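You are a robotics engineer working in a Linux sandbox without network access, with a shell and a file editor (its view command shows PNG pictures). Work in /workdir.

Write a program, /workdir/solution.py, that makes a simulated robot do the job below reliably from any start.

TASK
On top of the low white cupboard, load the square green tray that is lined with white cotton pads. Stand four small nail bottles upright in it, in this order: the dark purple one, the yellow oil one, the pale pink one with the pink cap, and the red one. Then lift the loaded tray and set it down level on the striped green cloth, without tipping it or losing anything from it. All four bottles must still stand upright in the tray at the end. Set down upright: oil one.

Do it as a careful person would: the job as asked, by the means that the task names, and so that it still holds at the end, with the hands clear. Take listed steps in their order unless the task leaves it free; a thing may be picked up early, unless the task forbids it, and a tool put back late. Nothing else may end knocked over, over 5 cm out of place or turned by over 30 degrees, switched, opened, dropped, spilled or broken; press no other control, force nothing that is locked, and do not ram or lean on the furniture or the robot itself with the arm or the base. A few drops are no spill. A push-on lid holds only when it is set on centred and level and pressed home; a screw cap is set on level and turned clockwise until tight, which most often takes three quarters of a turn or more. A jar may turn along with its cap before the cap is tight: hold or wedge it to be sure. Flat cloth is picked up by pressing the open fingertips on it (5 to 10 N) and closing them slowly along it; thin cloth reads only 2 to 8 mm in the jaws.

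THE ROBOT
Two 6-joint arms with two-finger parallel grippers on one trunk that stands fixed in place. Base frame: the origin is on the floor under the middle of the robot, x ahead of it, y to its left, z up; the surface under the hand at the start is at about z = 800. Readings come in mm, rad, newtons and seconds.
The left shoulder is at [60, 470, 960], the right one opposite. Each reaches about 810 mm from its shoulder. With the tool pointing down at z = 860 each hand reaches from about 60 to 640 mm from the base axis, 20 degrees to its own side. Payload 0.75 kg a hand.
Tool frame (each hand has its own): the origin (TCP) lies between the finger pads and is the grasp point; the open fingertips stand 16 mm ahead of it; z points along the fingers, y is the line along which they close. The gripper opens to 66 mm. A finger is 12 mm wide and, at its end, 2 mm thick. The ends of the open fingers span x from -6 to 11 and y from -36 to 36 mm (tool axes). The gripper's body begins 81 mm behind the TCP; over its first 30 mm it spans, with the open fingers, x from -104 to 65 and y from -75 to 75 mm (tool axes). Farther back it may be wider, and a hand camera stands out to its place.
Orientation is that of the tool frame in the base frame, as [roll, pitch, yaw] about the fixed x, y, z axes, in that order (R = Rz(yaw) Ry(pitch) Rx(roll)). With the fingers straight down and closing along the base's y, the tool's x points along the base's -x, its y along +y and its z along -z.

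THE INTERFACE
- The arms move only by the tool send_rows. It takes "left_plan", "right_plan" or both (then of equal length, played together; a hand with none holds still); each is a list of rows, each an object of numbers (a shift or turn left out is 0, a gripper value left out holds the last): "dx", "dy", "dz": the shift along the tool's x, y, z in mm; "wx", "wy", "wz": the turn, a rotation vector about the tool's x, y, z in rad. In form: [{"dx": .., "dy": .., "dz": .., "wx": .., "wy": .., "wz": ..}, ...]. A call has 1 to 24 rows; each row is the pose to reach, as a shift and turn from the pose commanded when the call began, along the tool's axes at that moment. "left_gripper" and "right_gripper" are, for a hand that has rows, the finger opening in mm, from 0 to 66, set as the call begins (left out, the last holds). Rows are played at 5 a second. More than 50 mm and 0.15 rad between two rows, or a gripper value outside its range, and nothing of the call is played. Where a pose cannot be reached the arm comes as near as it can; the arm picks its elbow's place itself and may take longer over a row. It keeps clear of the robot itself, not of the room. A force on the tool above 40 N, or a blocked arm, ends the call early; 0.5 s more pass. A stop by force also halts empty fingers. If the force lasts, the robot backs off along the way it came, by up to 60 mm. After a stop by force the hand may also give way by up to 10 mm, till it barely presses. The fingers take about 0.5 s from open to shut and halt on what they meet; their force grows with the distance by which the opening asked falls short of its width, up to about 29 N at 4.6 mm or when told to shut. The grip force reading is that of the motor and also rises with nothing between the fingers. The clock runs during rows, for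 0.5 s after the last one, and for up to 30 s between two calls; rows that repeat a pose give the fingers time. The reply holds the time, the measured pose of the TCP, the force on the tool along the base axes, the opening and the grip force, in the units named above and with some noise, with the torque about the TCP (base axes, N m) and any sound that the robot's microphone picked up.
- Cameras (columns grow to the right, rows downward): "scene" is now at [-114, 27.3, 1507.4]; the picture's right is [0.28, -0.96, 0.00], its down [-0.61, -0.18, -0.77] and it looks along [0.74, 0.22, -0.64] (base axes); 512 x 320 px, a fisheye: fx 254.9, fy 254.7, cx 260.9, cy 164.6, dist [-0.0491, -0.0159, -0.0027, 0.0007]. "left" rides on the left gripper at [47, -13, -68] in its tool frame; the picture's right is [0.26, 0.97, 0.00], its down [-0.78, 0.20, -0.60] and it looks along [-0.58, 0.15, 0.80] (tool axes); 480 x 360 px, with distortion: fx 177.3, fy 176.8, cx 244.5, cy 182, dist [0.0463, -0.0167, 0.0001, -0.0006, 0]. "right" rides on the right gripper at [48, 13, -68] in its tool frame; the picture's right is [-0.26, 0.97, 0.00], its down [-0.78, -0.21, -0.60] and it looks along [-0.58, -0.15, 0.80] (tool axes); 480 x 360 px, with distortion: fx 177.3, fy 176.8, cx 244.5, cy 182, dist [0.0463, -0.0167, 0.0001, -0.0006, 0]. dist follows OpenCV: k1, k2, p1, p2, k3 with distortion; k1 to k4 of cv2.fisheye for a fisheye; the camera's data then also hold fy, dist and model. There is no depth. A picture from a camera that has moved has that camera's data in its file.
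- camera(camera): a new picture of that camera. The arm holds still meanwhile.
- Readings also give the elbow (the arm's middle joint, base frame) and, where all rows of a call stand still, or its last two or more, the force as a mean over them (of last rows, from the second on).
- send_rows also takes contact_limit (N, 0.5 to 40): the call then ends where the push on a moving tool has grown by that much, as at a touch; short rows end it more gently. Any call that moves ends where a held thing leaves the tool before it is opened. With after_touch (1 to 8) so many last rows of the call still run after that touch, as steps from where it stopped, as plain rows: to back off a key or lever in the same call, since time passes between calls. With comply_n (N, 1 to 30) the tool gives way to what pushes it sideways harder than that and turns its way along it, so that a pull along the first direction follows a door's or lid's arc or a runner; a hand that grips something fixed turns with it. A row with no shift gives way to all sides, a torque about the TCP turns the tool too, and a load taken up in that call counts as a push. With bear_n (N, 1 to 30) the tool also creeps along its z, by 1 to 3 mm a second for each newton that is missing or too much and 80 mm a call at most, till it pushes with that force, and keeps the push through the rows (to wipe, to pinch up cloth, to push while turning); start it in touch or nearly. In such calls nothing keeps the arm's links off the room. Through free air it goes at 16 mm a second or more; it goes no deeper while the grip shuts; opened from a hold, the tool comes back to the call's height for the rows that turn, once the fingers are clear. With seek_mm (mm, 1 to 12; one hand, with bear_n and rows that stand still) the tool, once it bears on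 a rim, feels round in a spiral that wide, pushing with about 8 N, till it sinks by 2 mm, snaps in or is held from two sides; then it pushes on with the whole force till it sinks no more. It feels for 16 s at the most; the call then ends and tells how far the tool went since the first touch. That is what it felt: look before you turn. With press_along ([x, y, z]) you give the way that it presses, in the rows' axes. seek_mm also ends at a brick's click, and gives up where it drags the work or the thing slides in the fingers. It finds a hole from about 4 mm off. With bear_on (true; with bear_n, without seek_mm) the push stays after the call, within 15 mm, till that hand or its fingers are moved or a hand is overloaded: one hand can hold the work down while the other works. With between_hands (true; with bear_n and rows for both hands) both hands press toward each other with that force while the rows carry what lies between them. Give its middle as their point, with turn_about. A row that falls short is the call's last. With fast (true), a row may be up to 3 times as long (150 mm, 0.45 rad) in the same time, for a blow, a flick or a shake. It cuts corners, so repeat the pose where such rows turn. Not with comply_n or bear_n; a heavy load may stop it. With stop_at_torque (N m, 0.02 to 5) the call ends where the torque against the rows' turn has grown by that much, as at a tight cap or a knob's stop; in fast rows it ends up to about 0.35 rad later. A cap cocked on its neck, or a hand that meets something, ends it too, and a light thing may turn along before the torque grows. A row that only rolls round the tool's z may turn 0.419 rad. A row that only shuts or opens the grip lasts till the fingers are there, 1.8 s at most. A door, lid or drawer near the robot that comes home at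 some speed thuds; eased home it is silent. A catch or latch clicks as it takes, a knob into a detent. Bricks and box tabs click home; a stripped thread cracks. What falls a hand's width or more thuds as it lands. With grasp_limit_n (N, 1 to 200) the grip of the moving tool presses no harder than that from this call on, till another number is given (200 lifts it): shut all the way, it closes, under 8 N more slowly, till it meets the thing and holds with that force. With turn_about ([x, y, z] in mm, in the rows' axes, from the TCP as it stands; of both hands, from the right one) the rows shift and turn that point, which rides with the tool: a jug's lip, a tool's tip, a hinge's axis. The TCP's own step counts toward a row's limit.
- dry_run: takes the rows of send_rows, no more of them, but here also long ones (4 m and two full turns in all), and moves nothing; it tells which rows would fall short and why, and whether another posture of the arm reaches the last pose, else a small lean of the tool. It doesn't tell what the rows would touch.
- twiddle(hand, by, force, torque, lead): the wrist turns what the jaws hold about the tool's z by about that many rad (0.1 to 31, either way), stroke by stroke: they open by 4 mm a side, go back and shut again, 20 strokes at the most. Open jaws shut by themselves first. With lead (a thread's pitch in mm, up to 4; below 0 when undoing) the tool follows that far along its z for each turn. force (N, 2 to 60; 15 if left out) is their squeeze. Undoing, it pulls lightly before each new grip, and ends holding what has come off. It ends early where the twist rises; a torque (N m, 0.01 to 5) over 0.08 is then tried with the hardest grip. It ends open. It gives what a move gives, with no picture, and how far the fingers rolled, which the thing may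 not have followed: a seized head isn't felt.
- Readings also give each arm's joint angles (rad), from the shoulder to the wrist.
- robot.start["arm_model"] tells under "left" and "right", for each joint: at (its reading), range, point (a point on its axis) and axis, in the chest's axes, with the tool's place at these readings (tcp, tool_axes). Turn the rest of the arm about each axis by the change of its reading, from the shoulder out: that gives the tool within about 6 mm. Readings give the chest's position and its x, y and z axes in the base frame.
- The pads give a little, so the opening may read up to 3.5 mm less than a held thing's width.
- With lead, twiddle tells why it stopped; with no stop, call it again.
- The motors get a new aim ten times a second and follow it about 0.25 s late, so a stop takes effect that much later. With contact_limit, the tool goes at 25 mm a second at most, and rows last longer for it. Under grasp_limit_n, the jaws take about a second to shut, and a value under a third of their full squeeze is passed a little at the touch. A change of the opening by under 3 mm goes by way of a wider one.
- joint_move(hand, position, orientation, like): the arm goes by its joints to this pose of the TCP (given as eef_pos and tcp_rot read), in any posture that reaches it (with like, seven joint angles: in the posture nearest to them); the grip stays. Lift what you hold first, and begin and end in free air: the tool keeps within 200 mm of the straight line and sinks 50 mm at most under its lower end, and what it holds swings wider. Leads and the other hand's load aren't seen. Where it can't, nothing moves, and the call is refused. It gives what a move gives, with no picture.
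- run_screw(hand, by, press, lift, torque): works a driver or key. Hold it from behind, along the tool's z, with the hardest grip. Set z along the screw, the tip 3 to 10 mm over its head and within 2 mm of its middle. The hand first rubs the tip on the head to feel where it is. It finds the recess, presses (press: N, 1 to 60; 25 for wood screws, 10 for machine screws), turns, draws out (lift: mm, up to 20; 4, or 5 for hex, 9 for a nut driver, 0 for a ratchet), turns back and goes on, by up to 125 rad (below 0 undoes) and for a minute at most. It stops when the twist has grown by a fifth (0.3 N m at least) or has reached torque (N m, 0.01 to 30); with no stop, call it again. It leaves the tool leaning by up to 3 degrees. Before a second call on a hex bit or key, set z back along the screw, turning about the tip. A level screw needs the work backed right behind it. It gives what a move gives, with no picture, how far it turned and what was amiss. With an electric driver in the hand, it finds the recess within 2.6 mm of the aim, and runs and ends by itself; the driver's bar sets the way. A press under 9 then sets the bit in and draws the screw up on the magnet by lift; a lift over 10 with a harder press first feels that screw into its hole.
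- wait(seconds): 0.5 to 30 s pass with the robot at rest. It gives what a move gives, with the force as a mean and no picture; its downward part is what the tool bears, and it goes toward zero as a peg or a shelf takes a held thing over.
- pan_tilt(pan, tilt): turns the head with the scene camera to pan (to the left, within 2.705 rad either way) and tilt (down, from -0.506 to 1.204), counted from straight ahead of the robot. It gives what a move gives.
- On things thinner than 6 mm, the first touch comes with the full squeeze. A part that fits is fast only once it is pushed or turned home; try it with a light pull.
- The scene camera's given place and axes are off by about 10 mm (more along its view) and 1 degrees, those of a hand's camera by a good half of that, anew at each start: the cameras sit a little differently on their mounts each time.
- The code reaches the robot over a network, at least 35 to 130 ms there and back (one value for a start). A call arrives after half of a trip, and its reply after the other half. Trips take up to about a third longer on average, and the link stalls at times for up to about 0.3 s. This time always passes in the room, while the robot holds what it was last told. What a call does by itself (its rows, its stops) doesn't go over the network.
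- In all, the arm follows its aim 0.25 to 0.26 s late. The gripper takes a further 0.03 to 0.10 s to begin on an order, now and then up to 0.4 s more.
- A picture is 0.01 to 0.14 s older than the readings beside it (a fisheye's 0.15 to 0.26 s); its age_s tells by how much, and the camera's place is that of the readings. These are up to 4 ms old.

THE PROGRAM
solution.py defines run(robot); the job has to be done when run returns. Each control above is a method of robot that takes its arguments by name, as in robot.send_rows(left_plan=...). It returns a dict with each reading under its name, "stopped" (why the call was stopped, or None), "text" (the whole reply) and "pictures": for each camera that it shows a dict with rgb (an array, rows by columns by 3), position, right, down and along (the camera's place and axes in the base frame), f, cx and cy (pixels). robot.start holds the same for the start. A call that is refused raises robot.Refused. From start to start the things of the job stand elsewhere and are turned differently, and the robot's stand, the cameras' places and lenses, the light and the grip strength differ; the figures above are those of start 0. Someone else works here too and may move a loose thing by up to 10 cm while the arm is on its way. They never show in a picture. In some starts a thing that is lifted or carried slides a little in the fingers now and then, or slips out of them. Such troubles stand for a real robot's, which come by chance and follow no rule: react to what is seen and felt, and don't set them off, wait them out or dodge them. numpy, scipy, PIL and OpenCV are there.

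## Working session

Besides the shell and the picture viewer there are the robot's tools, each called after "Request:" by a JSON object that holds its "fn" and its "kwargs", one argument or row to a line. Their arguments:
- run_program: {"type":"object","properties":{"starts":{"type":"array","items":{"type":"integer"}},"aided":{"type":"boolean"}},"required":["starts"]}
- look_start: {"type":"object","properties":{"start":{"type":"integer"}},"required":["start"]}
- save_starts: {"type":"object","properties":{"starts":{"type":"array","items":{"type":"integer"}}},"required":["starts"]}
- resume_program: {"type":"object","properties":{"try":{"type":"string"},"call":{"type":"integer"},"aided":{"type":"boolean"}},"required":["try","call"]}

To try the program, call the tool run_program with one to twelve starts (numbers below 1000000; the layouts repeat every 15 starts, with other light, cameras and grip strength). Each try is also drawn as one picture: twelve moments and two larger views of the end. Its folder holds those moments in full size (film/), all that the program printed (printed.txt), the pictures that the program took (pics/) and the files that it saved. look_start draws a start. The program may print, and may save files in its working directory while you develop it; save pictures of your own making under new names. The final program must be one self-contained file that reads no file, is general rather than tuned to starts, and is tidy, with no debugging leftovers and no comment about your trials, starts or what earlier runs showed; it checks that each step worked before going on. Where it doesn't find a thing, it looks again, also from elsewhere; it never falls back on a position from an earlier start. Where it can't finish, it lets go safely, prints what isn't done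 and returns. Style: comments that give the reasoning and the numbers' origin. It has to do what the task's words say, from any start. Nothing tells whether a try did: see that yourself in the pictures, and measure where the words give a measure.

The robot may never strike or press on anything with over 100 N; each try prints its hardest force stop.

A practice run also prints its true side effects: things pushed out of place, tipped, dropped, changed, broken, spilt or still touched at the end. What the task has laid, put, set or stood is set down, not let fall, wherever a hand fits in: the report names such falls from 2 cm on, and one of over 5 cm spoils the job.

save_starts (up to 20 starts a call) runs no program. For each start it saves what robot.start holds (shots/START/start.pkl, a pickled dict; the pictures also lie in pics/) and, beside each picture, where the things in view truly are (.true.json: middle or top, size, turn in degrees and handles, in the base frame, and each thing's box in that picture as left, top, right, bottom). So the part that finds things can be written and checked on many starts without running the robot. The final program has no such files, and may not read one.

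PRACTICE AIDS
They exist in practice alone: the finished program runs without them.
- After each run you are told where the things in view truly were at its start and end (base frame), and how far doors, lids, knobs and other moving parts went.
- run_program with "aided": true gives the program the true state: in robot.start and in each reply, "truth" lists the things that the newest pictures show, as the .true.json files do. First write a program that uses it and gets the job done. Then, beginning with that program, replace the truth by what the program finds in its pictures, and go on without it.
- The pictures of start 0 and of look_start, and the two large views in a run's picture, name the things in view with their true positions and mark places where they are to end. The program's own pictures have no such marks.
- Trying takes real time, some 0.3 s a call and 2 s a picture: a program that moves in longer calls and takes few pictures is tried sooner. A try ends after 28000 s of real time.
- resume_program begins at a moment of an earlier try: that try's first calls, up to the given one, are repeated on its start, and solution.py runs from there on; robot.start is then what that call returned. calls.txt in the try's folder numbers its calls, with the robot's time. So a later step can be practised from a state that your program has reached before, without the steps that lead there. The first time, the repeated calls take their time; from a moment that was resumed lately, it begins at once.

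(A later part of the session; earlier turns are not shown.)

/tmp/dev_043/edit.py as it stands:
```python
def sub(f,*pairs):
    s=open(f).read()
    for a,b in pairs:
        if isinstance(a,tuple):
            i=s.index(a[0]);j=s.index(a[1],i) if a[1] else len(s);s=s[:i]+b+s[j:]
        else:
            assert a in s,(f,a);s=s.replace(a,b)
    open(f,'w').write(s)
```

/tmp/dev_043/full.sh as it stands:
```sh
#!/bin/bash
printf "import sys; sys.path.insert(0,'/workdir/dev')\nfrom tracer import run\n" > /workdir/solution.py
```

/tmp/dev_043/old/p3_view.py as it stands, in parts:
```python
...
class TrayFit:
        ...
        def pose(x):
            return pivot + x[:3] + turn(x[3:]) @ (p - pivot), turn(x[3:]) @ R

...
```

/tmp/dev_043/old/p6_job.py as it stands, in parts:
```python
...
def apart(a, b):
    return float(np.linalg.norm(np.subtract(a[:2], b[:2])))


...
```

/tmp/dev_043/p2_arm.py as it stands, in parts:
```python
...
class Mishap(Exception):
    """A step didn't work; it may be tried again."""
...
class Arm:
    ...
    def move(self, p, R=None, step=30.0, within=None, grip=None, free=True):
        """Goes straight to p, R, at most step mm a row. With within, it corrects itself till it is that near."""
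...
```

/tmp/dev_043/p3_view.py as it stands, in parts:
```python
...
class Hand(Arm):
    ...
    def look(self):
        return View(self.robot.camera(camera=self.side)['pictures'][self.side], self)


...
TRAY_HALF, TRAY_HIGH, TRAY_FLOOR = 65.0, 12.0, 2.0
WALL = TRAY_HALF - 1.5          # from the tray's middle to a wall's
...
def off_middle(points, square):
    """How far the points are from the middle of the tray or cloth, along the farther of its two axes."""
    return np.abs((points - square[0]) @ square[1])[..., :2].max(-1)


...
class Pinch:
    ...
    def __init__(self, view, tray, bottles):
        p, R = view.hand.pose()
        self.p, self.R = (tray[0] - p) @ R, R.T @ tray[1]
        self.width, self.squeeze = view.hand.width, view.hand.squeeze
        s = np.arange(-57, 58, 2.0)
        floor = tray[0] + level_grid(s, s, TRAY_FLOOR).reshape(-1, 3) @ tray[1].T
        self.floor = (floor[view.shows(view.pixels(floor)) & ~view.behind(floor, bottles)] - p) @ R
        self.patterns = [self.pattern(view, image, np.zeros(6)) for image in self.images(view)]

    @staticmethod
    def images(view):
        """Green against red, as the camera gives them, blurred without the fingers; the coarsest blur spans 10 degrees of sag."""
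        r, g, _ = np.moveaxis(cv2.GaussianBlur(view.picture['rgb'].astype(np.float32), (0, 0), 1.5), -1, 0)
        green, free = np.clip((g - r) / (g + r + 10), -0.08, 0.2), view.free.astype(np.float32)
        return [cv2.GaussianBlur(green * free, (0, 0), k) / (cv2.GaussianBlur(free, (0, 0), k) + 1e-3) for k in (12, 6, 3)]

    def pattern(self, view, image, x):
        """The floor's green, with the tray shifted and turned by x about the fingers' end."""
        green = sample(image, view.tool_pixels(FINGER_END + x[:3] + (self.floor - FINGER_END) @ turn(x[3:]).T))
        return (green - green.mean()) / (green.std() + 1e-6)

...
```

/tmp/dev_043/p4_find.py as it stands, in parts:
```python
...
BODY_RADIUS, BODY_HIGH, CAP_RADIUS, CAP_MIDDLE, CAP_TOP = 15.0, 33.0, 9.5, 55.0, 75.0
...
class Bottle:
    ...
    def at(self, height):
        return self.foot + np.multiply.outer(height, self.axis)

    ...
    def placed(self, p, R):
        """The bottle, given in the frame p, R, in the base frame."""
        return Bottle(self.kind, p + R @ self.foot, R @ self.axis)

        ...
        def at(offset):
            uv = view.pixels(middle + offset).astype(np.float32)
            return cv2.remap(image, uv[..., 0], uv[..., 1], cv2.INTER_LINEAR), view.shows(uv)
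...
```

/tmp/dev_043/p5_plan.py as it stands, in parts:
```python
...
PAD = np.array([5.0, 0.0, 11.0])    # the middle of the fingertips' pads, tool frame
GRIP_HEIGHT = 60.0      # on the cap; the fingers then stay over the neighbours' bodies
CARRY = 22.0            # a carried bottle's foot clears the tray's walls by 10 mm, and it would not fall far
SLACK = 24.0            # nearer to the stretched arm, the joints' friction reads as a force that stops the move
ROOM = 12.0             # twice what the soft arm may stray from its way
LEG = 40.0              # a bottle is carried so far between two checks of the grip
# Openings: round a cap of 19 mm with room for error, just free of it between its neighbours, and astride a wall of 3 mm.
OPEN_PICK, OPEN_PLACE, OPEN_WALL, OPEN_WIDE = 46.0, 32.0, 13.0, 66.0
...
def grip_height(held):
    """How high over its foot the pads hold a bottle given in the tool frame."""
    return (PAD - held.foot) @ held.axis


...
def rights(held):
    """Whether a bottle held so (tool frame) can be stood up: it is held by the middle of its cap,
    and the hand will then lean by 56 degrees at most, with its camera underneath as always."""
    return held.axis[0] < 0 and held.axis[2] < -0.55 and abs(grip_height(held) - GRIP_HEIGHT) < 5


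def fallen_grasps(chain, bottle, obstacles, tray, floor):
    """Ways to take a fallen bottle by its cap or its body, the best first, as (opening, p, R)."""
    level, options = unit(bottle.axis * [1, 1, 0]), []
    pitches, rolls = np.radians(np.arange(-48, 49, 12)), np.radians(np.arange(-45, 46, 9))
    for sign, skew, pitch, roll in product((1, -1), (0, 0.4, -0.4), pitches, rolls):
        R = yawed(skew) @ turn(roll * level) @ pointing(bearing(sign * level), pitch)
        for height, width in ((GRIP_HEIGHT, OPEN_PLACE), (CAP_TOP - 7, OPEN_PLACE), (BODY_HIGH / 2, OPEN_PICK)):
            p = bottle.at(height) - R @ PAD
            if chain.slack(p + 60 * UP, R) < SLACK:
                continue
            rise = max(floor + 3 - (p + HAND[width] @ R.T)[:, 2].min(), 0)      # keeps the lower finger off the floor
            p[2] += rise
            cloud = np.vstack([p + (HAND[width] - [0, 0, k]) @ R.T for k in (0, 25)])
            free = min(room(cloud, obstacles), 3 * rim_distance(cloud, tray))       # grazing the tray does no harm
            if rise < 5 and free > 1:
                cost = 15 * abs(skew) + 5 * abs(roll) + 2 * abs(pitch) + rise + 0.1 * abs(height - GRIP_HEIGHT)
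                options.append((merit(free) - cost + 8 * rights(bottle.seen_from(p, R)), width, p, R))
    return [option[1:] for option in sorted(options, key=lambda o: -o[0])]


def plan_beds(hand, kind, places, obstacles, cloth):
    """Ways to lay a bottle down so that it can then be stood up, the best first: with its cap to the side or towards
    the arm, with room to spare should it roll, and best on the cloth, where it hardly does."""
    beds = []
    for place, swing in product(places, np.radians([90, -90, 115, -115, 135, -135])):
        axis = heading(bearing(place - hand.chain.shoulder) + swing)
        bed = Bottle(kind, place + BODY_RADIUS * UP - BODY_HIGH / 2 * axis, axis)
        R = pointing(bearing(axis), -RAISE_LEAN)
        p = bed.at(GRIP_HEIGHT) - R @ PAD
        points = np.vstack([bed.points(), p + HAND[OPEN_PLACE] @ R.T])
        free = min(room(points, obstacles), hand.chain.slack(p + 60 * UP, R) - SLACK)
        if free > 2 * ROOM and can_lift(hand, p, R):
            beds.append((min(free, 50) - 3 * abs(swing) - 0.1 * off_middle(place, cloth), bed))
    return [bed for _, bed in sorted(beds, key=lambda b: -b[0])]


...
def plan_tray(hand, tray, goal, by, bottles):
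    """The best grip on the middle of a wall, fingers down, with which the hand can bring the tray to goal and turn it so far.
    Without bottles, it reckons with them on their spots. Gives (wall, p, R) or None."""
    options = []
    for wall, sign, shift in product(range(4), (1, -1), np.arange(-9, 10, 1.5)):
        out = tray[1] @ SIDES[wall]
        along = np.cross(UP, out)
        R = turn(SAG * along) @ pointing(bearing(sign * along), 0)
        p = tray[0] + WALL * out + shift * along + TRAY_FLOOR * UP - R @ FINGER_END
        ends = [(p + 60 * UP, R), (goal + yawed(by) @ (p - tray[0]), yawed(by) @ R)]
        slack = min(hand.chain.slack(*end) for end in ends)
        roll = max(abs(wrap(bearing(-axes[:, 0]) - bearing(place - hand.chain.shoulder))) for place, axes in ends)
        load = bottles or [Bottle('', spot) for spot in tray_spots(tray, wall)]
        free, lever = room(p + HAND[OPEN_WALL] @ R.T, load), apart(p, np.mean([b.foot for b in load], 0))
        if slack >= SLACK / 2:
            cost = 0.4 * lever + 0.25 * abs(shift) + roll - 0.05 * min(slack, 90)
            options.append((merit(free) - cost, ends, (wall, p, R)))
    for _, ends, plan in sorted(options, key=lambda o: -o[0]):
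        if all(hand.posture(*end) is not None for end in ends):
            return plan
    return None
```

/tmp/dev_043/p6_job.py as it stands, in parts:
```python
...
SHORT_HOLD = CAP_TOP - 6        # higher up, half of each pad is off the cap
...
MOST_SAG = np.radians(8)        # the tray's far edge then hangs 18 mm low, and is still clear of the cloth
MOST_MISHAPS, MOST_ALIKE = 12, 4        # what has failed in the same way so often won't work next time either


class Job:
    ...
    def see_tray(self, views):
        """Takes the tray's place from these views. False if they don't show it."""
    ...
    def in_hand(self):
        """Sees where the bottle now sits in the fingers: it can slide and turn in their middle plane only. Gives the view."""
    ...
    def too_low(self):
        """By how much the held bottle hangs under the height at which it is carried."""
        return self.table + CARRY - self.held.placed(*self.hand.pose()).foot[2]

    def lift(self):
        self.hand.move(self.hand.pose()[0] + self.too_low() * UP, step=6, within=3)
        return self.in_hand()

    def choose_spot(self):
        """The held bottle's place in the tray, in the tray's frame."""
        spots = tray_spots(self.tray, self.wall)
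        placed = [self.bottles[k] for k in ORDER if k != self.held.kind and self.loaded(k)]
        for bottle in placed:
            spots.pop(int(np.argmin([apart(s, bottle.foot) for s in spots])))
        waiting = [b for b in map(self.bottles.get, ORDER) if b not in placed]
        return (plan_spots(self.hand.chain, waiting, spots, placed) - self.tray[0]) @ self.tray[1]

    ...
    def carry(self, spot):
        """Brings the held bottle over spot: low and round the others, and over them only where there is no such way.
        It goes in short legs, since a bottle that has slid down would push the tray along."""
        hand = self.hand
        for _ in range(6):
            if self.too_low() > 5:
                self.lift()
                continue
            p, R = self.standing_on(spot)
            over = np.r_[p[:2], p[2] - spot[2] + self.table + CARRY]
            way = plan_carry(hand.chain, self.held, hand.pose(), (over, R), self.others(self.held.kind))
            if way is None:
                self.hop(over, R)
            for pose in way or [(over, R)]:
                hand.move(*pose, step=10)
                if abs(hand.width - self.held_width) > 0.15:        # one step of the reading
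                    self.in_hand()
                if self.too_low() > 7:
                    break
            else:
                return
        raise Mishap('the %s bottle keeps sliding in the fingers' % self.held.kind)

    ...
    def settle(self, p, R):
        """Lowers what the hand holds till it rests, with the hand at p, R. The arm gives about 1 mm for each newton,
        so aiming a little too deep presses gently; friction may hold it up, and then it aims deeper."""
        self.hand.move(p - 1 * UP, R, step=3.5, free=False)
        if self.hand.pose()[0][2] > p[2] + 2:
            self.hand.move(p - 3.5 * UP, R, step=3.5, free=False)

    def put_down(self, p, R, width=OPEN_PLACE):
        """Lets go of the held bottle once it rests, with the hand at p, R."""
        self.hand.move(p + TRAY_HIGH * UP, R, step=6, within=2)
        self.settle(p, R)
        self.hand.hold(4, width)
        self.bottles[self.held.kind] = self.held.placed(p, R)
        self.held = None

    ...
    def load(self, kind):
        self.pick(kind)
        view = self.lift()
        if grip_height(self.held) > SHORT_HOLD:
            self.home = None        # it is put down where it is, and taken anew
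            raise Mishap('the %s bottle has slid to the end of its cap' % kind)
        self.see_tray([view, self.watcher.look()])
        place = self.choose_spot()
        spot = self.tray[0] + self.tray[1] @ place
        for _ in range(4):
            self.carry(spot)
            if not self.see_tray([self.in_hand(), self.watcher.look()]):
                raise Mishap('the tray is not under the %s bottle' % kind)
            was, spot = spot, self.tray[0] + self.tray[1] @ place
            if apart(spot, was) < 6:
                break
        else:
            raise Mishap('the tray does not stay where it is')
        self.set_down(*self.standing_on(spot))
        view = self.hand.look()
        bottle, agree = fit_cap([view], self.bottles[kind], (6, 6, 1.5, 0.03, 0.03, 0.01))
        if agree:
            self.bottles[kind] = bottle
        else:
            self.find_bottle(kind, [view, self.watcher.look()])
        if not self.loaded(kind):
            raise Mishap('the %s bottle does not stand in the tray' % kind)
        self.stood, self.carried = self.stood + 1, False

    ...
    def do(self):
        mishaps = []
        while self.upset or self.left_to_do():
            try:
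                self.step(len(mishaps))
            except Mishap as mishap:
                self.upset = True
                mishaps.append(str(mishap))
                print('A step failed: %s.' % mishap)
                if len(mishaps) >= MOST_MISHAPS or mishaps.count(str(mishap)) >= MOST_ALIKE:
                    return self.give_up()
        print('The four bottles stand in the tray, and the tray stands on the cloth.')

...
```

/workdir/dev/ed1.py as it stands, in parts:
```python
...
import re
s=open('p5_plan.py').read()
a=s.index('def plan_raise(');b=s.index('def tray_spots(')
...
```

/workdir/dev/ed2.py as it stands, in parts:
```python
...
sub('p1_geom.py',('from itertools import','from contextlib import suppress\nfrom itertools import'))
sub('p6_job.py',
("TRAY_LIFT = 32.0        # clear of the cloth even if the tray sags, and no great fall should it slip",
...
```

```bash
cd /workdir/dev; grep -n "GRIP_HEIGHT" p*.py | cut -c1-150; python3 - <<'E'
import edit
edit.sub('p5_plan.py',
("""GRIP_HEIGHT = 60.0      # on the cap; the fingers then stay over the neighbours' bodies
CARRY = 22.0            # a carried bottle's foot clears the tray's walls by 10 mm, and it would not fall far
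""",
"""CARRY = 22.0            # a carried bottle's foot clears the tray's walls by 10 mm
GRIP_HEIGHT = 49.0      # low on the cap: a bottle that slides then lands on its foot while the pads still keep it upright
LYING_GRIP = 60.0       # a lying bottle is taken farther from its body, which the leaning fingers would meet
"""),
("abs(grip_height(held) - GRIP_HEIGHT) < 5","abs(grip_height(held) - LYING_GRIP) < 5"),
("((GRIP_HEIGHT, OPEN_PLACE), (CAP_TOP - 7","((LYING_GRIP, OPEN_PLACE), (CAP_TOP - 7"),
("abs(height - GRIP_HEIGHT)","abs(height - LYING_GRIP)"),
("bed.at(GRIP_HEIGHT)","bed.at(LYING_GRIP)"),
("""        if slack >= SLACK / 2:
            cost = 0.4 * lever + 0.25 * abs(shift) + roll - 0.05 * min(slack, 90)
""",
"""        camera_inside = R[:, 1] @ out < 0       # it would hang just over a cap, and see little else
        if slack >= SLACK / 2:
            cost = 0.4 * lever + 6 * camera_inside + 0.25 * abs(shift) + roll - 0.05 * min(slack, 90)
"""))
edit.sub('p3_view.py',
("""        self.patterns = [self.pattern(view, image, np.zeros(6)) for image in self.images(view)]
""",
"""        enough = len(self.floor) > 100      # a square of 20 mm; with less of the floor in view, no sag is seen
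        self.patterns = [self.pattern(view, image, np.zeros(6)) for image in self.images(view) if enough]
"""))
edit.sub('p6_job.py',
('''    def choose_spot(self):
''',
'''    def check_hold(self):
        """A bottle that has slid to the end of its cap is put down where it is and taken anew, but not on the tray's wall."""
        foot = self.held.placed(*self.hand.pose()).foot
        off_wall = foot[2] < self.table + TRAY_HIGH / 2 or abs(off_middle(foot, self.tray) - WALL) > BODY_RADIUS + 5
        if off_wall and grip_height(self.held) > SHORT_HOLD:
            self.home = None
            raise Mishap('the %s bottle has slid to the end of its cap' % self.held.kind)

    def check_slide(self):
        """Sees how far the carried bottle has slid, and whether its foot has pushed the tray."""
        view, was = self.in_hand(), self.tray[0]
        if self.too_low() > CARRY - TRAY_HIGH:
            self.see_tray([view, self.watcher.look()])
        self.check_hold()
        if apart(self.tray[0], was) > 6:
            raise Mishap('the tray has moved')

    def choose_spot(self):
'''),
("""        # one step of the reading
                    self.in_hand()
""","""        # one step of the reading
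                    self.check_slide()
"""),
("""        view = self.lift()
        if grip_height(self.held) > SHORT_HOLD:
            self.home = None        # it is put down where it is, and taken anew
            raise Mishap('the %s bottle has slid to the end of its cap' % kind)
        self.see_tray([view, self.watcher.look()])
""","""        self.see_tray([self.lift(), self.watcher.look()])
        self.check_hold()
"""),
("""        self.hand.move(p + TRAY_HIGH * UP, R, step=6, within=2)
        self.settle(p, R)
""","""        if self.hand.pose()[0][2] > p[2] + TRAY_HIGH / 2:       # the last correction, while it is still over any wall
            self.hand.move(p + TRAY_HIGH * UP, R, step=6, within=2)
        self.settle(p, R)
"""),
("""            except Mishap as mishap:
                self.upset = True
""","""            except FAILURES as mishap:
                self.upset = True
"""),
("""            except Mishap as mishap:
                print('The hand""","""            except FAILURES as mishap:
                print('The hand"""),
("""won't work next time either
""","""won't work next time either
FAILURES = Mishap, ValueError, IndexError       # the last two come from a fit to a picture that shows nothing to fit
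"""))
E
python3 an55.py "[49]"; ./full.sh
```

```text
p5_plan.py:6:GRIP_HEIGHT = 60.0      # on the cap; the fingers then stay over the neighbours' bodies
p5_plan.py:71:    cap, options = bottle.at(GRIP_HEIGHT), []
p5_plan.py:146:    return held.axis[0] < 0 and held.axis[2] < -0.55 and abs(grip_height(held) - GRIP_HEIGHT) < 5
p5_plan.py:155:        for height, width in ((GRIP_HEIGHT, OPEN_PLACE), (CAP_TOP - 7, OPEN_PLACE), (BODY_HIGH / 2, OPEN_PICK)):
p5_plan.py:164:                cost = 15 * abs(skew) + 5 * abs(roll) + 2 * abs(pitch) + rise + 0.1 * abs(height - GRIP_HEIGHT)
p5_plan.py:177:        p = bed.at(GRIP_HEIGHT) - R @ PAD
p6_job.py:336:            p = bottle.at(GRIP_HEIGHT) - R @ PAD
49 hops 0.0
  pick  [25.2 13.5 14.  25.2 34.4 19.9 21.7 22.7 23.9 39.8 25.2 25.2 17.4 32.  42.5]
  place [10.5  8.7 13.9  9.4  9.8  8.9  8.1  8.6 10.5 10.9  9.8  9.3  9.9  9.7 13.6]
  lean  [44. 46. 46. 44. 36. 44. 44. 44. 44. 24. 44. 44. 36. 36. 18.] 
  camera inside [0. 0. 0. 0. 0. 0. 0. 0. 0. 0. 0. 0. 0. 0. 0.]
```

Request:
{"fn": "run_program", "kwargs": {
  "starts": [18018,11011,9009],
  "aided": true
}}

```text
start 18018: the program ran to its end; ended at 481 s after 254 calls; force stops 0; side effects: none; picture: runs/045_start18018/film.png
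truly, at the start (base frame, mm): plum polish bottle middle [545.0, -90.0, 823.0], turned -90.0 degrees; pad tray top [415.0, -26.0, 804.0], turned -54.0 degrees; cuticle oil bottle middle [545.0, 10.0, 823.0], turned -90.0 degrees; pink gel bottle middle [500.0, 100.0, 823.0], turned -90.0 degrees; red polish bottle middle [390.0, 110.0, 823.0], turned -90.0 degrees; cotton pad tray middle [415.0, -26.0, 806.0], turned -54.0 degrees; small terry cloth middle [427.0, -252.0, 803.0], its own corners [[328.0, -148.0, 803.0], [322.0, -346.0, 803.0], [521.0, -352.0, 803.0], [527.0, -155.0, 803.0]], 100% lying open; red polish brush middle [390.0, 110.0, 841.0], turned -90.0 degrees; spray bottle trigger middle [363.0, 310.0, 1025.0], turned to -0.0 degrees (shut 0.0, open 20.0); pink gel brush middle [500.0, 100.0, 841.0], turned -90.0 degrees; spray bottle middle [400.0, 310.0, 935.0], turned 0.0 degrees; cotton pad middle [427.0, 16.0, 802.0], its own corners [[389.0, 22.0, 802.0], [421.0, -17.0, 802.0], [465.0, 10.0, 802.0], [433.0, 49.0, 802.0]], 100% lying open; cotton pad middle [379.0, -20.0, 802.0], its own corners [[342.0, -10.0, 802.0], [369.0, -51.0, 802.0], [415.0, -30.0, 802.0], [387.0, 12.0, 802.0]], 100% lying open; cuticle oil brush middle [545.0, 10.0, 841.0], turned -90.0 degrees; cotton pad middle [414.0, -68.0, 802.0], its own corners [[376.0, -60.0, 802.0], [406.0, -100.0, 802.0], [451.0, -76.0, 802.0], [421.0, -36.0, 802.0]], 100% lying open; cotton pad middle [462.0, -32.0, 802.0], its own corners [[424.0, -28.0, 802.0], [458.0, -65.0, 802.0], [500.0, -37.0, 802.0], [466.0, 0.0, 802.0]], 100% lying open
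truly, at the end (base frame, mm): plum polish bottle middle [415.0, -224.0, 830.0], turned -91.0 degrees; pad tray top [428.0, -240.0, 809.0], turned -79.0 degrees; cuticle oil bottle middle [394.0, -296.0, 830.0], turned -92.0 degrees; pink gel bottle middle [419.0, -268.0, 830.0], turned -88.0 degrees; red polish bottle middle [375.0, -206.0, 830.0], turned -122.0 degrees; cotton pad tray middle [428.0, -240.0, 811.0], turned -79.0 degrees; small terry cloth middle [427.0, -252.0, 803.0], its own corners [[328.0, -148.0, 803.0], [322.0, -344.0, 803.0], [520.0, -352.0, 803.0], [527.0, -155.0, 803.0]], 100% lying open; cuticle oil brush middle [394.0, -296.0, 848.0], turned -92.0 degrees; pink gel brush middle [420.0, -268.0, 848.0], turned -88.0 degrees; red polish brush middle [375.0, -206.0, 848.0], turned -122.0 degrees; plum polish brush middle [416.0, -224.0, 848.0], turned -91.0 degrees; spray bottle middle [400.0, 310.0, 935.0], turned 0.0 degrees; cotton pad middle [404.0, -284.0, 807.0], its own corners [[374.0, -262.0, 807.0], [384.0, -310.0, 804.0], [432.0, -304.0, 815.0], [422.0, -257.0, 807.0]], 100% lying open; cotton pad middle [394.0, -228.0, 807.0], its own corners [[367.0, -201.0, 807.0], [373.0, -251.0, 804.0], [420.0, -254.0, 807.0], [417.0, -204.0, 807.0]], 100% lying open; cotton pad middle [464.0, -271.0, 807.0], its own corners [[431.0, -251.0, 807.0], [446.0, -299.0, 807.0], [496.0, -290.0, 807.0], [481.0, -242.0, 807.0]], 100% lying open; cotton pad middle [457.0, -210.0, 807.0], its own corners [[428.0, -186.0, 807.0], [436.0, -236.0, 807.0], [487.0, -234.0, 807.0], [478.0, -185.0, 807.0]], 100% lying open
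truly, parts that move: spray bottle trigger turns from 0 (shut) to 20 (open) degrees: -0 at the start, -0 to -0 on the way, -0 at the end; body lotion pump bottle pump slides from 0 (shut) to 13 (open) mm: -0 at the start, -0 to -0 on the way, -0 at the end
A step failed: the pink bottle has slid to the end of its cap.
A step failed: the tray sags in the fingers.
The four bottles stand in the tray, and the tray stands on the cloth.

start 11011: the program ran to its end; ended at 335 s after 181 calls; force stops 0; side effects: none; picture: runs/045_start11011/film.png
truly, at the start (base frame, mm): pad tray top [439.0, -11.0, 804.0], turned -11.0 degrees; cuticle oil bottle middle [545.0, 10.0, 823.0], turned -90.0 degrees; pink gel bottle middle [500.0, 100.0, 823.0], turned -90.0 degrees; red polish bottle middle [390.0, 110.0, 823.0], turned -90.0 degrees; cotton pad tray middle [439.0, -11.0, 806.0], turned -11.0 degrees; small terry cloth middle [427.0, -252.0, 803.0], its own corners [[328.0, -148.0, 803.0], [322.0, -346.0, 803.0], [521.0, -352.0, 803.0], [527.0, -155.0, 803.0]], 100% lying open; spray bottle trigger middle [363.0, 310.0, 1025.0], turned to -0.0 degrees (shut 0.0, open 20.0); red polish brush middle [390.0, 110.0, 841.0], turned -90.0 degrees; cotton pad middle [408.0, -32.0, 802.0], its own corners [[375.0, -50.0, 802.0], [423.0, -61.0, 802.0], [442.0, -14.0, 802.0], [392.0, -3.0, 802.0]], 100% lying open; cotton pad middle [467.0, -42.0, 802.0], its own corners [[434.0, -63.0, 802.0], [484.0, -71.0, 802.0], [500.0, -23.0, 802.0], [450.0, -14.0, 802.0]], 100% lying open; spray bottle middle [400.0, 310.0, 935.0], turned 0.0 degrees; pink gel brush middle [500.0, 100.0, 841.0], turned -90.0 degrees; cotton pad middle [419.0, 28.0, 802.0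], its own corners [[387.0, 6.0, 802.0], [437.0, 0.0, 802.0], [450.0, 49.0, 802.0], [400.0, 55.0, 802.0]], 100% lying open; cuticle oil brush middle [545.0, 10.0, 841.0], turned -90.0 degrees; cotton pad middle [478.0, 17.0, 802.0], its own corners [[447.0, -7.0, 802.0], [497.0, -10.0, 802.0], [508.0, 40.0, 802.0], [458.0, 43.0, 802.0]], 100% lying open; hand cream tube middle [620.0, -50.0, 865.0], turned 90.0 degrees
truly, at the end (base frame, mm): plum polish bottle middle [380.0, -199.0, 830.0], turned -66.0 degrees; pad tray top [428.0, -248.0, 809.0], turned 0.0 degrees; cuticle oil bottle middle [421.0, -271.0, 830.0], turned -77.0 degrees; pink gel bottle middle [423.0, -222.0, 830.0], turned -63.0 degrees; red polish bottle middle [379.0, -296.0, 830.0], turned -82.0 degrees; cotton pad tray middle [428.0, -248.0, 811.0], turned 0.0 degrees; small terry cloth middle [427.0, -252.0, 803.0], its own corners [[328.0, -148.0, 803.0], [322.0, -346.0, 803.0], [521.0, -352.0, 803.0], [527.0, -155.0, 803.0]], 100% lying open; red polish brush middle [379.0, -296.0, 848.0], turned -82.0 degrees; cuticle oil brush middle [421.0, -271.0, 848.0], turned -77.0 degrees; plum polish brush middle [380.0, -199.0, 848.0], turned -66.0 degrees; pink gel brush middle [423.0, -222.0, 848.0], turned -63.0 degrees; spray bottle middle [400.0, 310.0, 935.0], turned 0.0 degrees; cotton pad middle [402.0, -279.0, 807.0], its own corners [[372.0, -303.0, 807.0], [422.0, -305.0, 807.0], [431.0, -255.0, 807.0], [381.0, -253.0, 807.0]], 100% lying open; cotton pad middle [401.0, -215.0, 807.0], its own corners [[374.0, -242.0, 807.0], [424.0, -239.0, 807.0], [428.0, -188.0, 807.0], [378.0, -191.0, 807.0]], 100% lying open; cotton pad middle [463.0, -278.0, 807.0], its own corners [[435.0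, -305.0, 807.0], [485.0, -303.0, 807.0], [491.0, -253.0, 807.0], [440.0, -254.0, 807.0]], 100% lying open; cotton pad middle [463.0, -215.0, 807.0], its own corners [[437.0, -243.0, 807.0], [487.0, -237.0, 807.0], [488.0, -186.0, 807.0], [438.0, -193.0, 807.0]], 100% lying open
truly, parts that move: spray bottle trigger turns from 0 (shut) to 20 (open) degrees: -0 at the start, -0 to -0 on the way, -0 at the end; body lotion pump bottle pump slides from 0 (shut) to 13 (open) mm: -0 at the start, -0 to -0 on the way, -0 at the end
The four bottles stand in the tray, and the tray stands on the cloth.

start 9009: the program ran to its end; ended at 389 s after 218 calls; force stops 0; side effects: none; picture: runs/045_start9009/film.png
truly, at the start (base frame, mm): plum polish bottle middle [495.0, -140.0, 823.0], turned -90.0 degrees; pad tray top [364.0, -69.0, 804.0], turned -74.0 degrees; cuticle oil bottle middle [495.0, -40.0, 823.0], turned -90.0 degrees; pink gel bottle middle [450.0, 50.0, 823.0], turned -90.0 degrees; red polish bottle middle [340.0, 60.0, 823.0], turned -90.0 degrees; cotton pad tray middle [364.0, -69.0, 806.0], turned -74.0 degrees; small terry cloth middle [377.0, -302.0, 803.0], its own corners [[278.0, -198.0, 803.0], [272.0, -396.0, 803.0], [471.0, -402.0, 803.0], [477.0, -205.0, 803.0]], 100% lying open; red polish brush middle [340.0, 60.0, 841.0], turned -90.0 degrees; spray bottle trigger middle [313.0, 260.0, 1025.0], turned to -0.0 degrees (shut 0.0, open 20.0); pink gel brush middle [450.0, 50.0, 841.0], turned -90.0 degrees; spray bottle middle [350.0, 260.0, 935.0], turned 0.0 degrees; lid middle [570.0, 140.0, 927.0], turned -90.0 degrees; plum polish brush middle [495.0, -140.0, 841.0], turned -90.0 degrees; cotton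 pad middle [390.0, -34.0, 802.0], its own corners [[356.0, -15.0, 802.0], [373.0, -63.0, 802.0], [423.0, -52.0, 802.0], [406.0, -5.0, 802.0]], 100% lying open; cuticle oil brush middle [495.0, -40.0, 841.0], turned -90.0 degrees; cotton pad middle [332.0, -51.0, 802.0], its own corners [[300.0, -29.0, 802.0], [312.0, -78.0, 802.0], [363.0, -73.0, 802.0], [351.0, -24.0, 802.0]], 100% lying open
truly, at the end (base frame, mm): plum polish bottle middle [371.0, -276.0, 830.0], turned -91.0 degrees; pad tray top [378.0, -296.0, 809.0], turned -90.0 degrees; cuticle oil bottle middle [330.0, -344.0, 830.0], turned -84.0 degrees; pink gel bottle middle [372.0, -317.0, 830.0], turned -106.0 degrees; red polish bottle middle [331.0, -253.0, 830.0], turned -154.0 degrees; cotton pad tray middle [378.0, -296.0, 811.0], turned -90.0 degrees; small terry cloth middle [377.0, -302.0, 803.0], its own corners [[278.0, -198.0, 803.0], [272.0, -396.0, 803.0], [471.0, -402.0, 803.0], [477.0, -205.0, 803.0]], 100% lying open; spray bottle trigger middle [313.0, 260.0, 1025.0], turned to -0.0 degrees (shut 0.0, open 20.0); cuticle oil brush middle [329.0, -345.0, 848.0], turned -84.0 degrees; pink gel brush middle [372.0, -317.0, 848.0], turned -106.0 degrees; red polish brush middle [331.0, -253.0, 848.0], turned -154.0 degrees; plum polish brush middle [371.0, -276.0, 848.0], turned -91.0 degrees; spray bottle middle [350.0, 260.0, 935.0], turned 0.0 degrees; cotton pad middle [352.0, -333.0, 807.0], its own corners [[326.0, -304.0, 807.0], [327.0, -354.0, 807.0], [377.0, -359.0, 812.0], [377.0, -311.0, 807.0]], 100% lying open; cotton pad middle [352.0, -274.0, 807.0], its own corners [[329.0, -244.0, 807.0], [326.0, -294.0, 807.0], [376.0, -304.0, 807.0], [378.0, -253.0, 807.0]], 100%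 lying open; cotton pad middle [412.0, -333.0, 807.0], its own corners [[384.0, -308.0, 807.0], [390.0, -358.0, 807.0], [440.0, -359.0, 807.0], [434.0, -308.0, 807.0]], 100% lying open
truly, parts that move: spray bottle trigger turns from 0 (shut) to 20 (open) degrees: -0 at the start, -0 to -0 on the way, -0 at the end; body lotion pump bottle pump slides from 0 (shut) to 13 (open) mm: -0 at the start, -0 to -0 on the way, -0 at the end
A step failed: the right arm was stopped: stopped in row 9 (right hand): the held thing left the tool; the commanded pose is now the measured one.
The four bottles stand in the tray, and the tray stands on the cloth.
```

```bash
cd /workdir; for s in 18018 9009; do echo == $s; grep -v see_tray runs/045_start$s/trace.txt | cut -c1-190; done; grep -h "check_pinch\|take_wall" runs/045_start11011/trace.txt | cut -c1-170
```

```text
== 18018
43 82s get_ready z 804.2 tray (4.2,0.7,0.0) cloth (5.0,0.0,0.0) (6.6,1.0,0.9) (7.8,1.4,1.9) (3.8,0.6,2.9) (5.7,4.6,0.2) (0.2,-1.1,0.5,-0.3,-1.3,-1.7)
52 113s pick purple tool (18.9,-0.0,57.8) err (4.7,0.8,3.2) tilt 2.1 true (544.0,-89.0,800.0) tilt 0 yaw -90.0 w 18.0
54 116s in_hand purple tool (19.1,0.0,57.4) err (3.4,0.7,3.4) tilt 1.7 true (544.0,-88.0,818.0) tilt 0 yaw -90.0 w 18.0
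62 132s in_hand purple tool (18.9,-0.0,57.6) err (3.5,-1.3,1.7) tilt 0.0 true (400.0,-10.0,819.0) tilt 2 yaw -75.0 w 18.0
68 141s load purple in tray (-1.7,21.3,1.4) err (4.2,0.1,-0.6) true (401.0,-10.0,802.0) tilt 1 yaw -75.0 tray (4.1,-0.3,0.0) true (415.0,-26.0,800.0) tilt 0 yaw -54.0
80 157s pick oil tool (29.9,-0.0,53.4) err (6.2,3.1,1.8) tilt 4.0 true (545.0,10.0,800.0) tilt 0 yaw -90.0 w 18.3
82 159s in_hand oil tool (29.0,-0.0,53.6) err (6.3,2.6,1.1) tilt 3.8 true (545.0,11.0,819.0) tilt 0 yaw -90.0 w 18.3
85 162s in_hand oil tool (40.9,-0.0,66.6) err (3.7,0.5,2.4) tilt 0.6 true (523.0,-4.0,800.0) tilt 1 yaw -90.0 w 16.1
88 165s in_hand oil tool (42.6,-0.0,66.5) err (2.7,0.1,1.5) tilt 0.8 true (522.0,-5.0,817.0) tilt 1 yaw -90.0 w 16.1
93 176s in_hand oil tool (42.0,-0.0,65.9) err (1.9,-0.5,-0.2) tilt 0.6 true (410.0,-83.0,821.0) tilt 1 yaw -87.0 w 16.1
99 187s load oil in tray (-36.9,-41.7,0.5) err (4.3,0.2,-1.5) true (410.0,-82.0,802.0) tilt 0 yaw -87.0 tray (4.8,-0.4,0.0) true (415.0,-26.0,800.0) tilt 0 yaw -54.0
104 196s pick pink tool (39.4,-0.0,47.4) err (1.5,-2.4,3.4) tilt 1.0 true (499.0,101.0,801.0) tilt 1 yaw -90.0 w 18.0
107 200s in_hand pink tool (40.8,0.0,47.9) err (0.6,-3.2,2.9) tilt 0.4 true (499.0,101.0,818.0) tilt 1 yaw -90.0 w 18.0
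110 203s in_hand pink tool (52.3,0.0,61.6) err (3.2,-2.0,1.0) tilt 0.7 true (484.0,67.0,801.0) tilt 3 yaw -84.0 w 15.6
111 carry MISHAP the pink bottle has slid to the end of its cap
114 210s free_hand
121 223s survey tray (4.4,1.0,0.0) cloth (5.0,3.0,0.0) (4.6,0.8,-0.7) (4.7,-0.1,-1.1) (2.2,1.2,2.4) (4.8,2.9,0.2) 2 [] [] true (415.0,-26.0,800.0) tilt 0 yaw -54.0
127 236s pick pink tool (33.9,0.0,54.3) err (3.3,-0.7,1.6) tilt 0.5 true (484.0,69.0,800.0) tilt 1 yaw -84.0 w 18.0
129 238s in_hand pink tool (32.8,0.0,54.5) err (4.0,0.2,1.4) tilt 1.2 true (484.0,69.0,821.0) tilt 1 yaw -84.0 w 18.0
135 249s in_hand pink tool (32.6,0.0,56.2) err (3.9,-0.0,-0.9) tilt 0.8 true (424.0,-46.0,822.0) tilt 1 yaw -72.0 w 18.0
142 261s load pink in tray (-4.4,-21.2,2.2) err (3.3,-0.8,0.2) true (425.0,-45.0,802.0) tilt 0 yaw -71.0 tray (4.5,-0.0,0.0) true (415.0,-26.0,800.0) tilt 0 yaw -54.0
147 270s pick red tool (28.2,-0.0,53.9) err (4.9,1.7,1.4) tilt 2.9 true (390.0,110.0,800.0) tilt 0 yaw -90.0 w 18.3
149 272s in_hand red tool (28.6,0.0,53.8) err (4.7,0.8,0.8) tilt 2.4 true (391.0,111.0,822.0) tilt 1 yaw -90.0 w 18.3
155 283s in_hand red tool (28.3,0.0,54.1) err (3.5,-0.9,-0.1) tilt 0.3 true (362.0,-14.0,821.0) tilt 2 yaw -94.0 w 18.3
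161 293s load red in tray (-39.7,42.3,1.3) err (3.5,-0.1,-0.7) true (359.0,-15.0,802.0) tilt 0 yaw -94.0 tray (4.4,-0.2,0.0) true (415.0,-26.0,800.0) tilt 0 yaw -54.0
168 306s survey tray (4.4,1.3,0.0) cloth (5.0,3.0,0.0) (3.9,1.0,-0.5) (3.6,0.6,-0.2) (4.5,-0.2,0.5) (4.0,1.8,-1.0) 4 [] [] true (415.0,-26.0,800.0) tilt 0 yaw -54.0
185 339s take_wall tip (373.0,-62.7,2.9) 0.2 32.8 true (419.0,-22.0,800.0) tilt 0 yaw -54.0
187 343s check_pinch tip (371.8,-64.1,37.2) 0.2 33.1 true (419.0,-23.0,835.0) tilt 0 yaw -54.0 [1, 1, 1, 1] sag 0.3
189 346s check_pinch tip (369.7,-115.3,36.6) 0.2 33.2 true (420.0,-80.0,835.0) tilt 1 yaw -60.0 [1, 3, 1, 2] sag 0.0
191 349s check_pinch tip (368.3,-164.7,35.7) 0.4 32.8 true (423.0,-136.0,827.0) tilt 1 yaw -67.0 [2, 1, 2, 0] sag 5.6
193 352s check_pinch tip (367.8,-213.2,36.9) 0.4 33.2 true (425.0,-191.0,828.0) tilt 1 yaw -73.0 [2, 1, 2, 0] sag 7.7
195 check_pinch MISHAP the tray sags in the fingers
203 377s free_hand
212 394s survey tray (3.8,-0.1,0.0) cloth (5.0,6.0,0.0) (3.7,1.6,-0.5) (3.7,-0.4,-1.4) (2.6,0.6,0.2) (4.8,1.6,-1.2) 4 [] [] true (435.0,-243.0,805.0) tilt 0 yaw -79.0
219 408s survey tray (3.9,-0.1,0.0) cloth (5.0,6.0,0.0) (3.8,1.4,-0.5) (3.9,-0.7,-1.5) (3.5,0.4,-0.0) (4.5,2.0,-1.1) 4 [] [] true (435.0,-243.0,805.0) tilt 0 yaw -79.0
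234 438s take_wall tip (379.8,-259.6,5.8) 0.2 32.8 true (438.0,-241.0,805.0) tilt 1 yaw -79.0
236 442s check_pinch tip (378.5,-258.9,41.7) 0.2 33.5 true (437.0,-241.0,839.0) tilt 0 yaw -79.0 [1, 2, 1, 0] sag 0.8
238 444s check_pinch tip (369.9,-261.4,36.8) 0.2 33.2 true (429.0,-243.0,835.0) tilt 1 yaw -79.0 [1, 3, 0, 2] sag 1.1
254 481s survey tray (4.2,-0.5,0.0) cloth (5.0,6.0,0.0) (4.0,1.3,-0.5) (4.2,0.2,-1.4) (3.4,0.6,-0.1) (4.6,0.0,-1.3) 4 [] [] true (428.0,-240.0,805.0) tilt 0 yaw -79.0
RESULT [] False
== 9009
43 79s get_ready z 804.8 tray (7.1,2.0,0.0) cloth (7.0,2.0,0.0) (8.3,1.8,-0.3) (9.5,2.6,-0.3) (8.4,2.2,-1.4) (7.9,2.7,-1.5) (-1.9,-0.8,0.1,4.7,-1.2,3.9)
48 105s pick purple tool (20.5,-0.0,58.0) err (6.5,-0.4,0.9) tilt 1.0 true (495.0,-140.0,800.0) tilt 0 yaw -90.0 w 18.1
50 107s in_hand purple tool (26.6,0.0,73.9) err (7.3,-1.7,0.3) tilt 0.3 true (493.0,-139.0,803.0) tilt 2 yaw -95.0 w 15.8
53 110s in_hand purple tool (26.9,0.0,73.8) err (6.1,-2.2,-0.4) tilt 0.5 true (494.0,-138.0,821.0) tilt 2 yaw -95.0 w 15.8
60 125s in_hand purple tool (27.7,0.0,73.3) err (7.6,-0.7,-0.2) tilt 0.8 true (352.0,-51.0,822.0) tilt 1 yaw -77.0 w 15.8
66 134s load purple in tray (-4.8,22.4,2.0) err (7.6,0.5,-0.0) true (353.0,-48.0,802.0) tilt 1 yaw -77.0 tray (7.5,1.4,0.0) true (364.0,-69.0,800.0) tilt 0 yaw -74.0
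71 142s pick oil tool (20.7,-0.0,58.1) err (7.3,-0.3,1.6) tilt 1.8 true (495.0,-39.0,800.0) tilt 0 yaw -90.0 w 18.1
73 144s in_hand oil tool (20.8,-0.0,57.6) err (7.5,0.1,1.4) tilt 1.7 true (495.0,-39.0,820.0) tilt 0 yaw -90.0 w 18.1
75 carry MISHAP the right arm was stopped: stopped in row 9 (right hand): the held thing left the tool; the commanded pose is now the measured one
77 151s free_hand
84 163s survey tray (7.0,1.9,0.0) cloth (7.0,5.0,0.0) (7.8,1.6,-0.8) (8.1,3.6,-0.4) (8.1,2.2,-1.5) (7.5,2.7,-1.5) 1 [] [] true (364.0,-69.0,800.0) tilt 0 yaw -74.0
97 182s pick oil tool (20.1,0.0,60.9) err (7.5,0.2,1.0) tilt 1.4 true (470.0,-52.0,800.0) tilt 0 yaw -86.0 w 17.9
101 188s in_hand oil tool (19.6,0.0,61.0) err (7.5,-0.3,0.6) tilt 1.3 true (469.0,-51.0,822.0) tilt 0 yaw -86.0 w 17.9
107 199s in_hand oil tool (19.5,-0.0,60.8) err (6.8,0.7,-0.0) tilt 0.4 true (341.0,-120.0,826.0) tilt 1 yaw -81.0 w 17.9
115 212s load oil in tray (-38.8,-40.9,1.5) err (7.1,0.5,-0.5) true (339.0,-118.0,802.0) tilt 0 yaw -81.0 tray (7.9,1.7,0.0) true (364.0,-69.0,800.0) tilt 0 yaw -74.0
127 228s pick pink tool (29.3,0.0,57.7) err (8.2,-1.9,0.7) tilt 0.8 true (450.0,50.0,800.0) tilt 1 yaw -90.0 w 17.8
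129 230s in_hand pink tool (29.4,0.0,57.0) err (7.8,-2.1,0.6) tilt 0.8 true (451.0,50.0,823.0) tilt 1 yaw -90.0 w 17.8
136 243s in_hand pink tool (29.5,0.0,57.1) err (6.7,-1.5,-0.7) tilt 0.3 true (366.0,-89.0,825.0) tilt 2 yaw -92.0 w 17.8
144 256s load pink in tray (-3.4,-20.1,1.7) err (8.0,0.7,-0.3) true (366.0,-89.0,802.0) tilt 0 yaw -92.0 tray (7.6,1.0,0.0) true (364.0,-69.0,800.0) tilt 0 yaw -74.0
149 264s pick red tool (22.1,0.0,58.6) err (9.1,-0.0,0.5) tilt 0.3 true (340.0,60.0,800.0) tilt 1 yaw -90.0 w 18.3
151 267s in_hand red tool (22.0,0.0,57.9) err (8.2,-0.4,0.6) tilt 0.5 true (341.0,59.0,824.0) tilt 1 yaw -90.0 w 18.3
156 278s in_hand red tool (22.7,0.0,58.1) err (6.6,-0.0,-0.8) tilt 0.1 true (318.0,-39.0,825.0) tilt 1 yaw -123.0 w 18.3
164 289s load red in tray (-38.6,43.9,1.1) err (6.5,1.4,-0.9) true (316.0,-37.0,802.0) tilt 0 yaw -123.0 tray (7.9,2.1,0.0) true (364.0,-69.0,800.0) tilt 0 yaw -74.0
171 300s survey tray (7.1,2.3,0.0) cloth (7.0,5.0,0.0) (7.6,2.1,-1.2) (7.7,1.2,-1.7) (7.6,-0.2,-1.3) (7.2,1.4,-1.5) 4 [] [] true (364.0,-69.0,800.0) tilt 0 yaw -74.0
192 338s take_wall tip (313.1,-87.0,1.1) 0.4 31.2 true (366.0,-68.0,800.0) tilt 0 yaw -74.0
194 342s check_pinch tip (313.1,-88.7,36.9) 0.4 31.1 true (366.0,-69.0,836.0) tilt 0 yaw -74.0 [0, 0, 0, 1] sag 0.2
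196 345s check_pinch tip (313.8,-141.8,37.5) 0.4 30.8 true (368.0,-127.0,838.0) tilt 1 yaw -78.0 [1, 2, 1, 2] sag 0.1
198 348s check_pinch tip (316.2,-194.6,38.8) 0.4 30.8 true (372.0,-184.0,840.0) tilt 1 yaw -82.0 [1, 3, 1, 2] sag 0.7
200 351s check_pinch tip (318.5,-246.0,38.4) 0.4 31.0 true (375.0,-240.0,840.0) tilt 1 yaw -86.0 [1, 3, 1, 2] sag 0.6
202 355s check_pinch tip (321.4,-298.7,38.4) 0.4 31.0 true (379.0,-296.0,840.0) tilt 1 yaw -90.0 [1, 3, 1, 2] sag 1.3
218 389s survey tray (5.5,0.8,0.0) cloth (7.0,5.0,0.0) (5.3,1.5,-1.5) (5.2,0.5,-2.6) (4.2,0.8,-1.1) (6.0,1.0,-1.8) 4 [] [] true (378.0,-296.0,805.0) tilt 0 yaw -90.0
RESULT [] False
STOP 75 stopped in row 9 (right hand): the held thing left the tool; the commanded pose is now the measured one
155 284s take_wall tip (375.3,-1.8,3.2) 0.2 32.7 true (441.0,-11.0,801.0) tilt 1 yaw -11.0
157 288s check_pinch tip (375.6,-2.4,36.1) 0.2 33.3 true (441.0,-11.0,834.0) tilt 1 yaw -11.0 [2, 0, 1, 1] sag 0.3
159 291s check_pinch tip (370.4,-65.3,38.1) 0.2 33.6 true (436.0,-70.0,837.0) tilt 1 yaw -8.0 [3, 1, 1, 2] sag 0.4
161 295s check_pinch tip (368.0,-127.4,38.5) 0.2 32.9 true (434.0,-129.0,839.0) tilt 1 yaw -5.0 [3, 1, 1, 2] sag 0.1
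163 298s check_pinch tip (364.3,-190.4,39.3) 0.2 32.8 true (430.0,-189.0,840.0) tilt 1 yaw -3.0 [3, 1, 1, 2] sag 1.2
165 302s check_pinch tip (363.0,-251.8,39.1) 0.2 33.3 true (429.0,-248.0,840.0) tilt 1 yaw 0.0 [3, 1, 1, 2] sag 5.8
```

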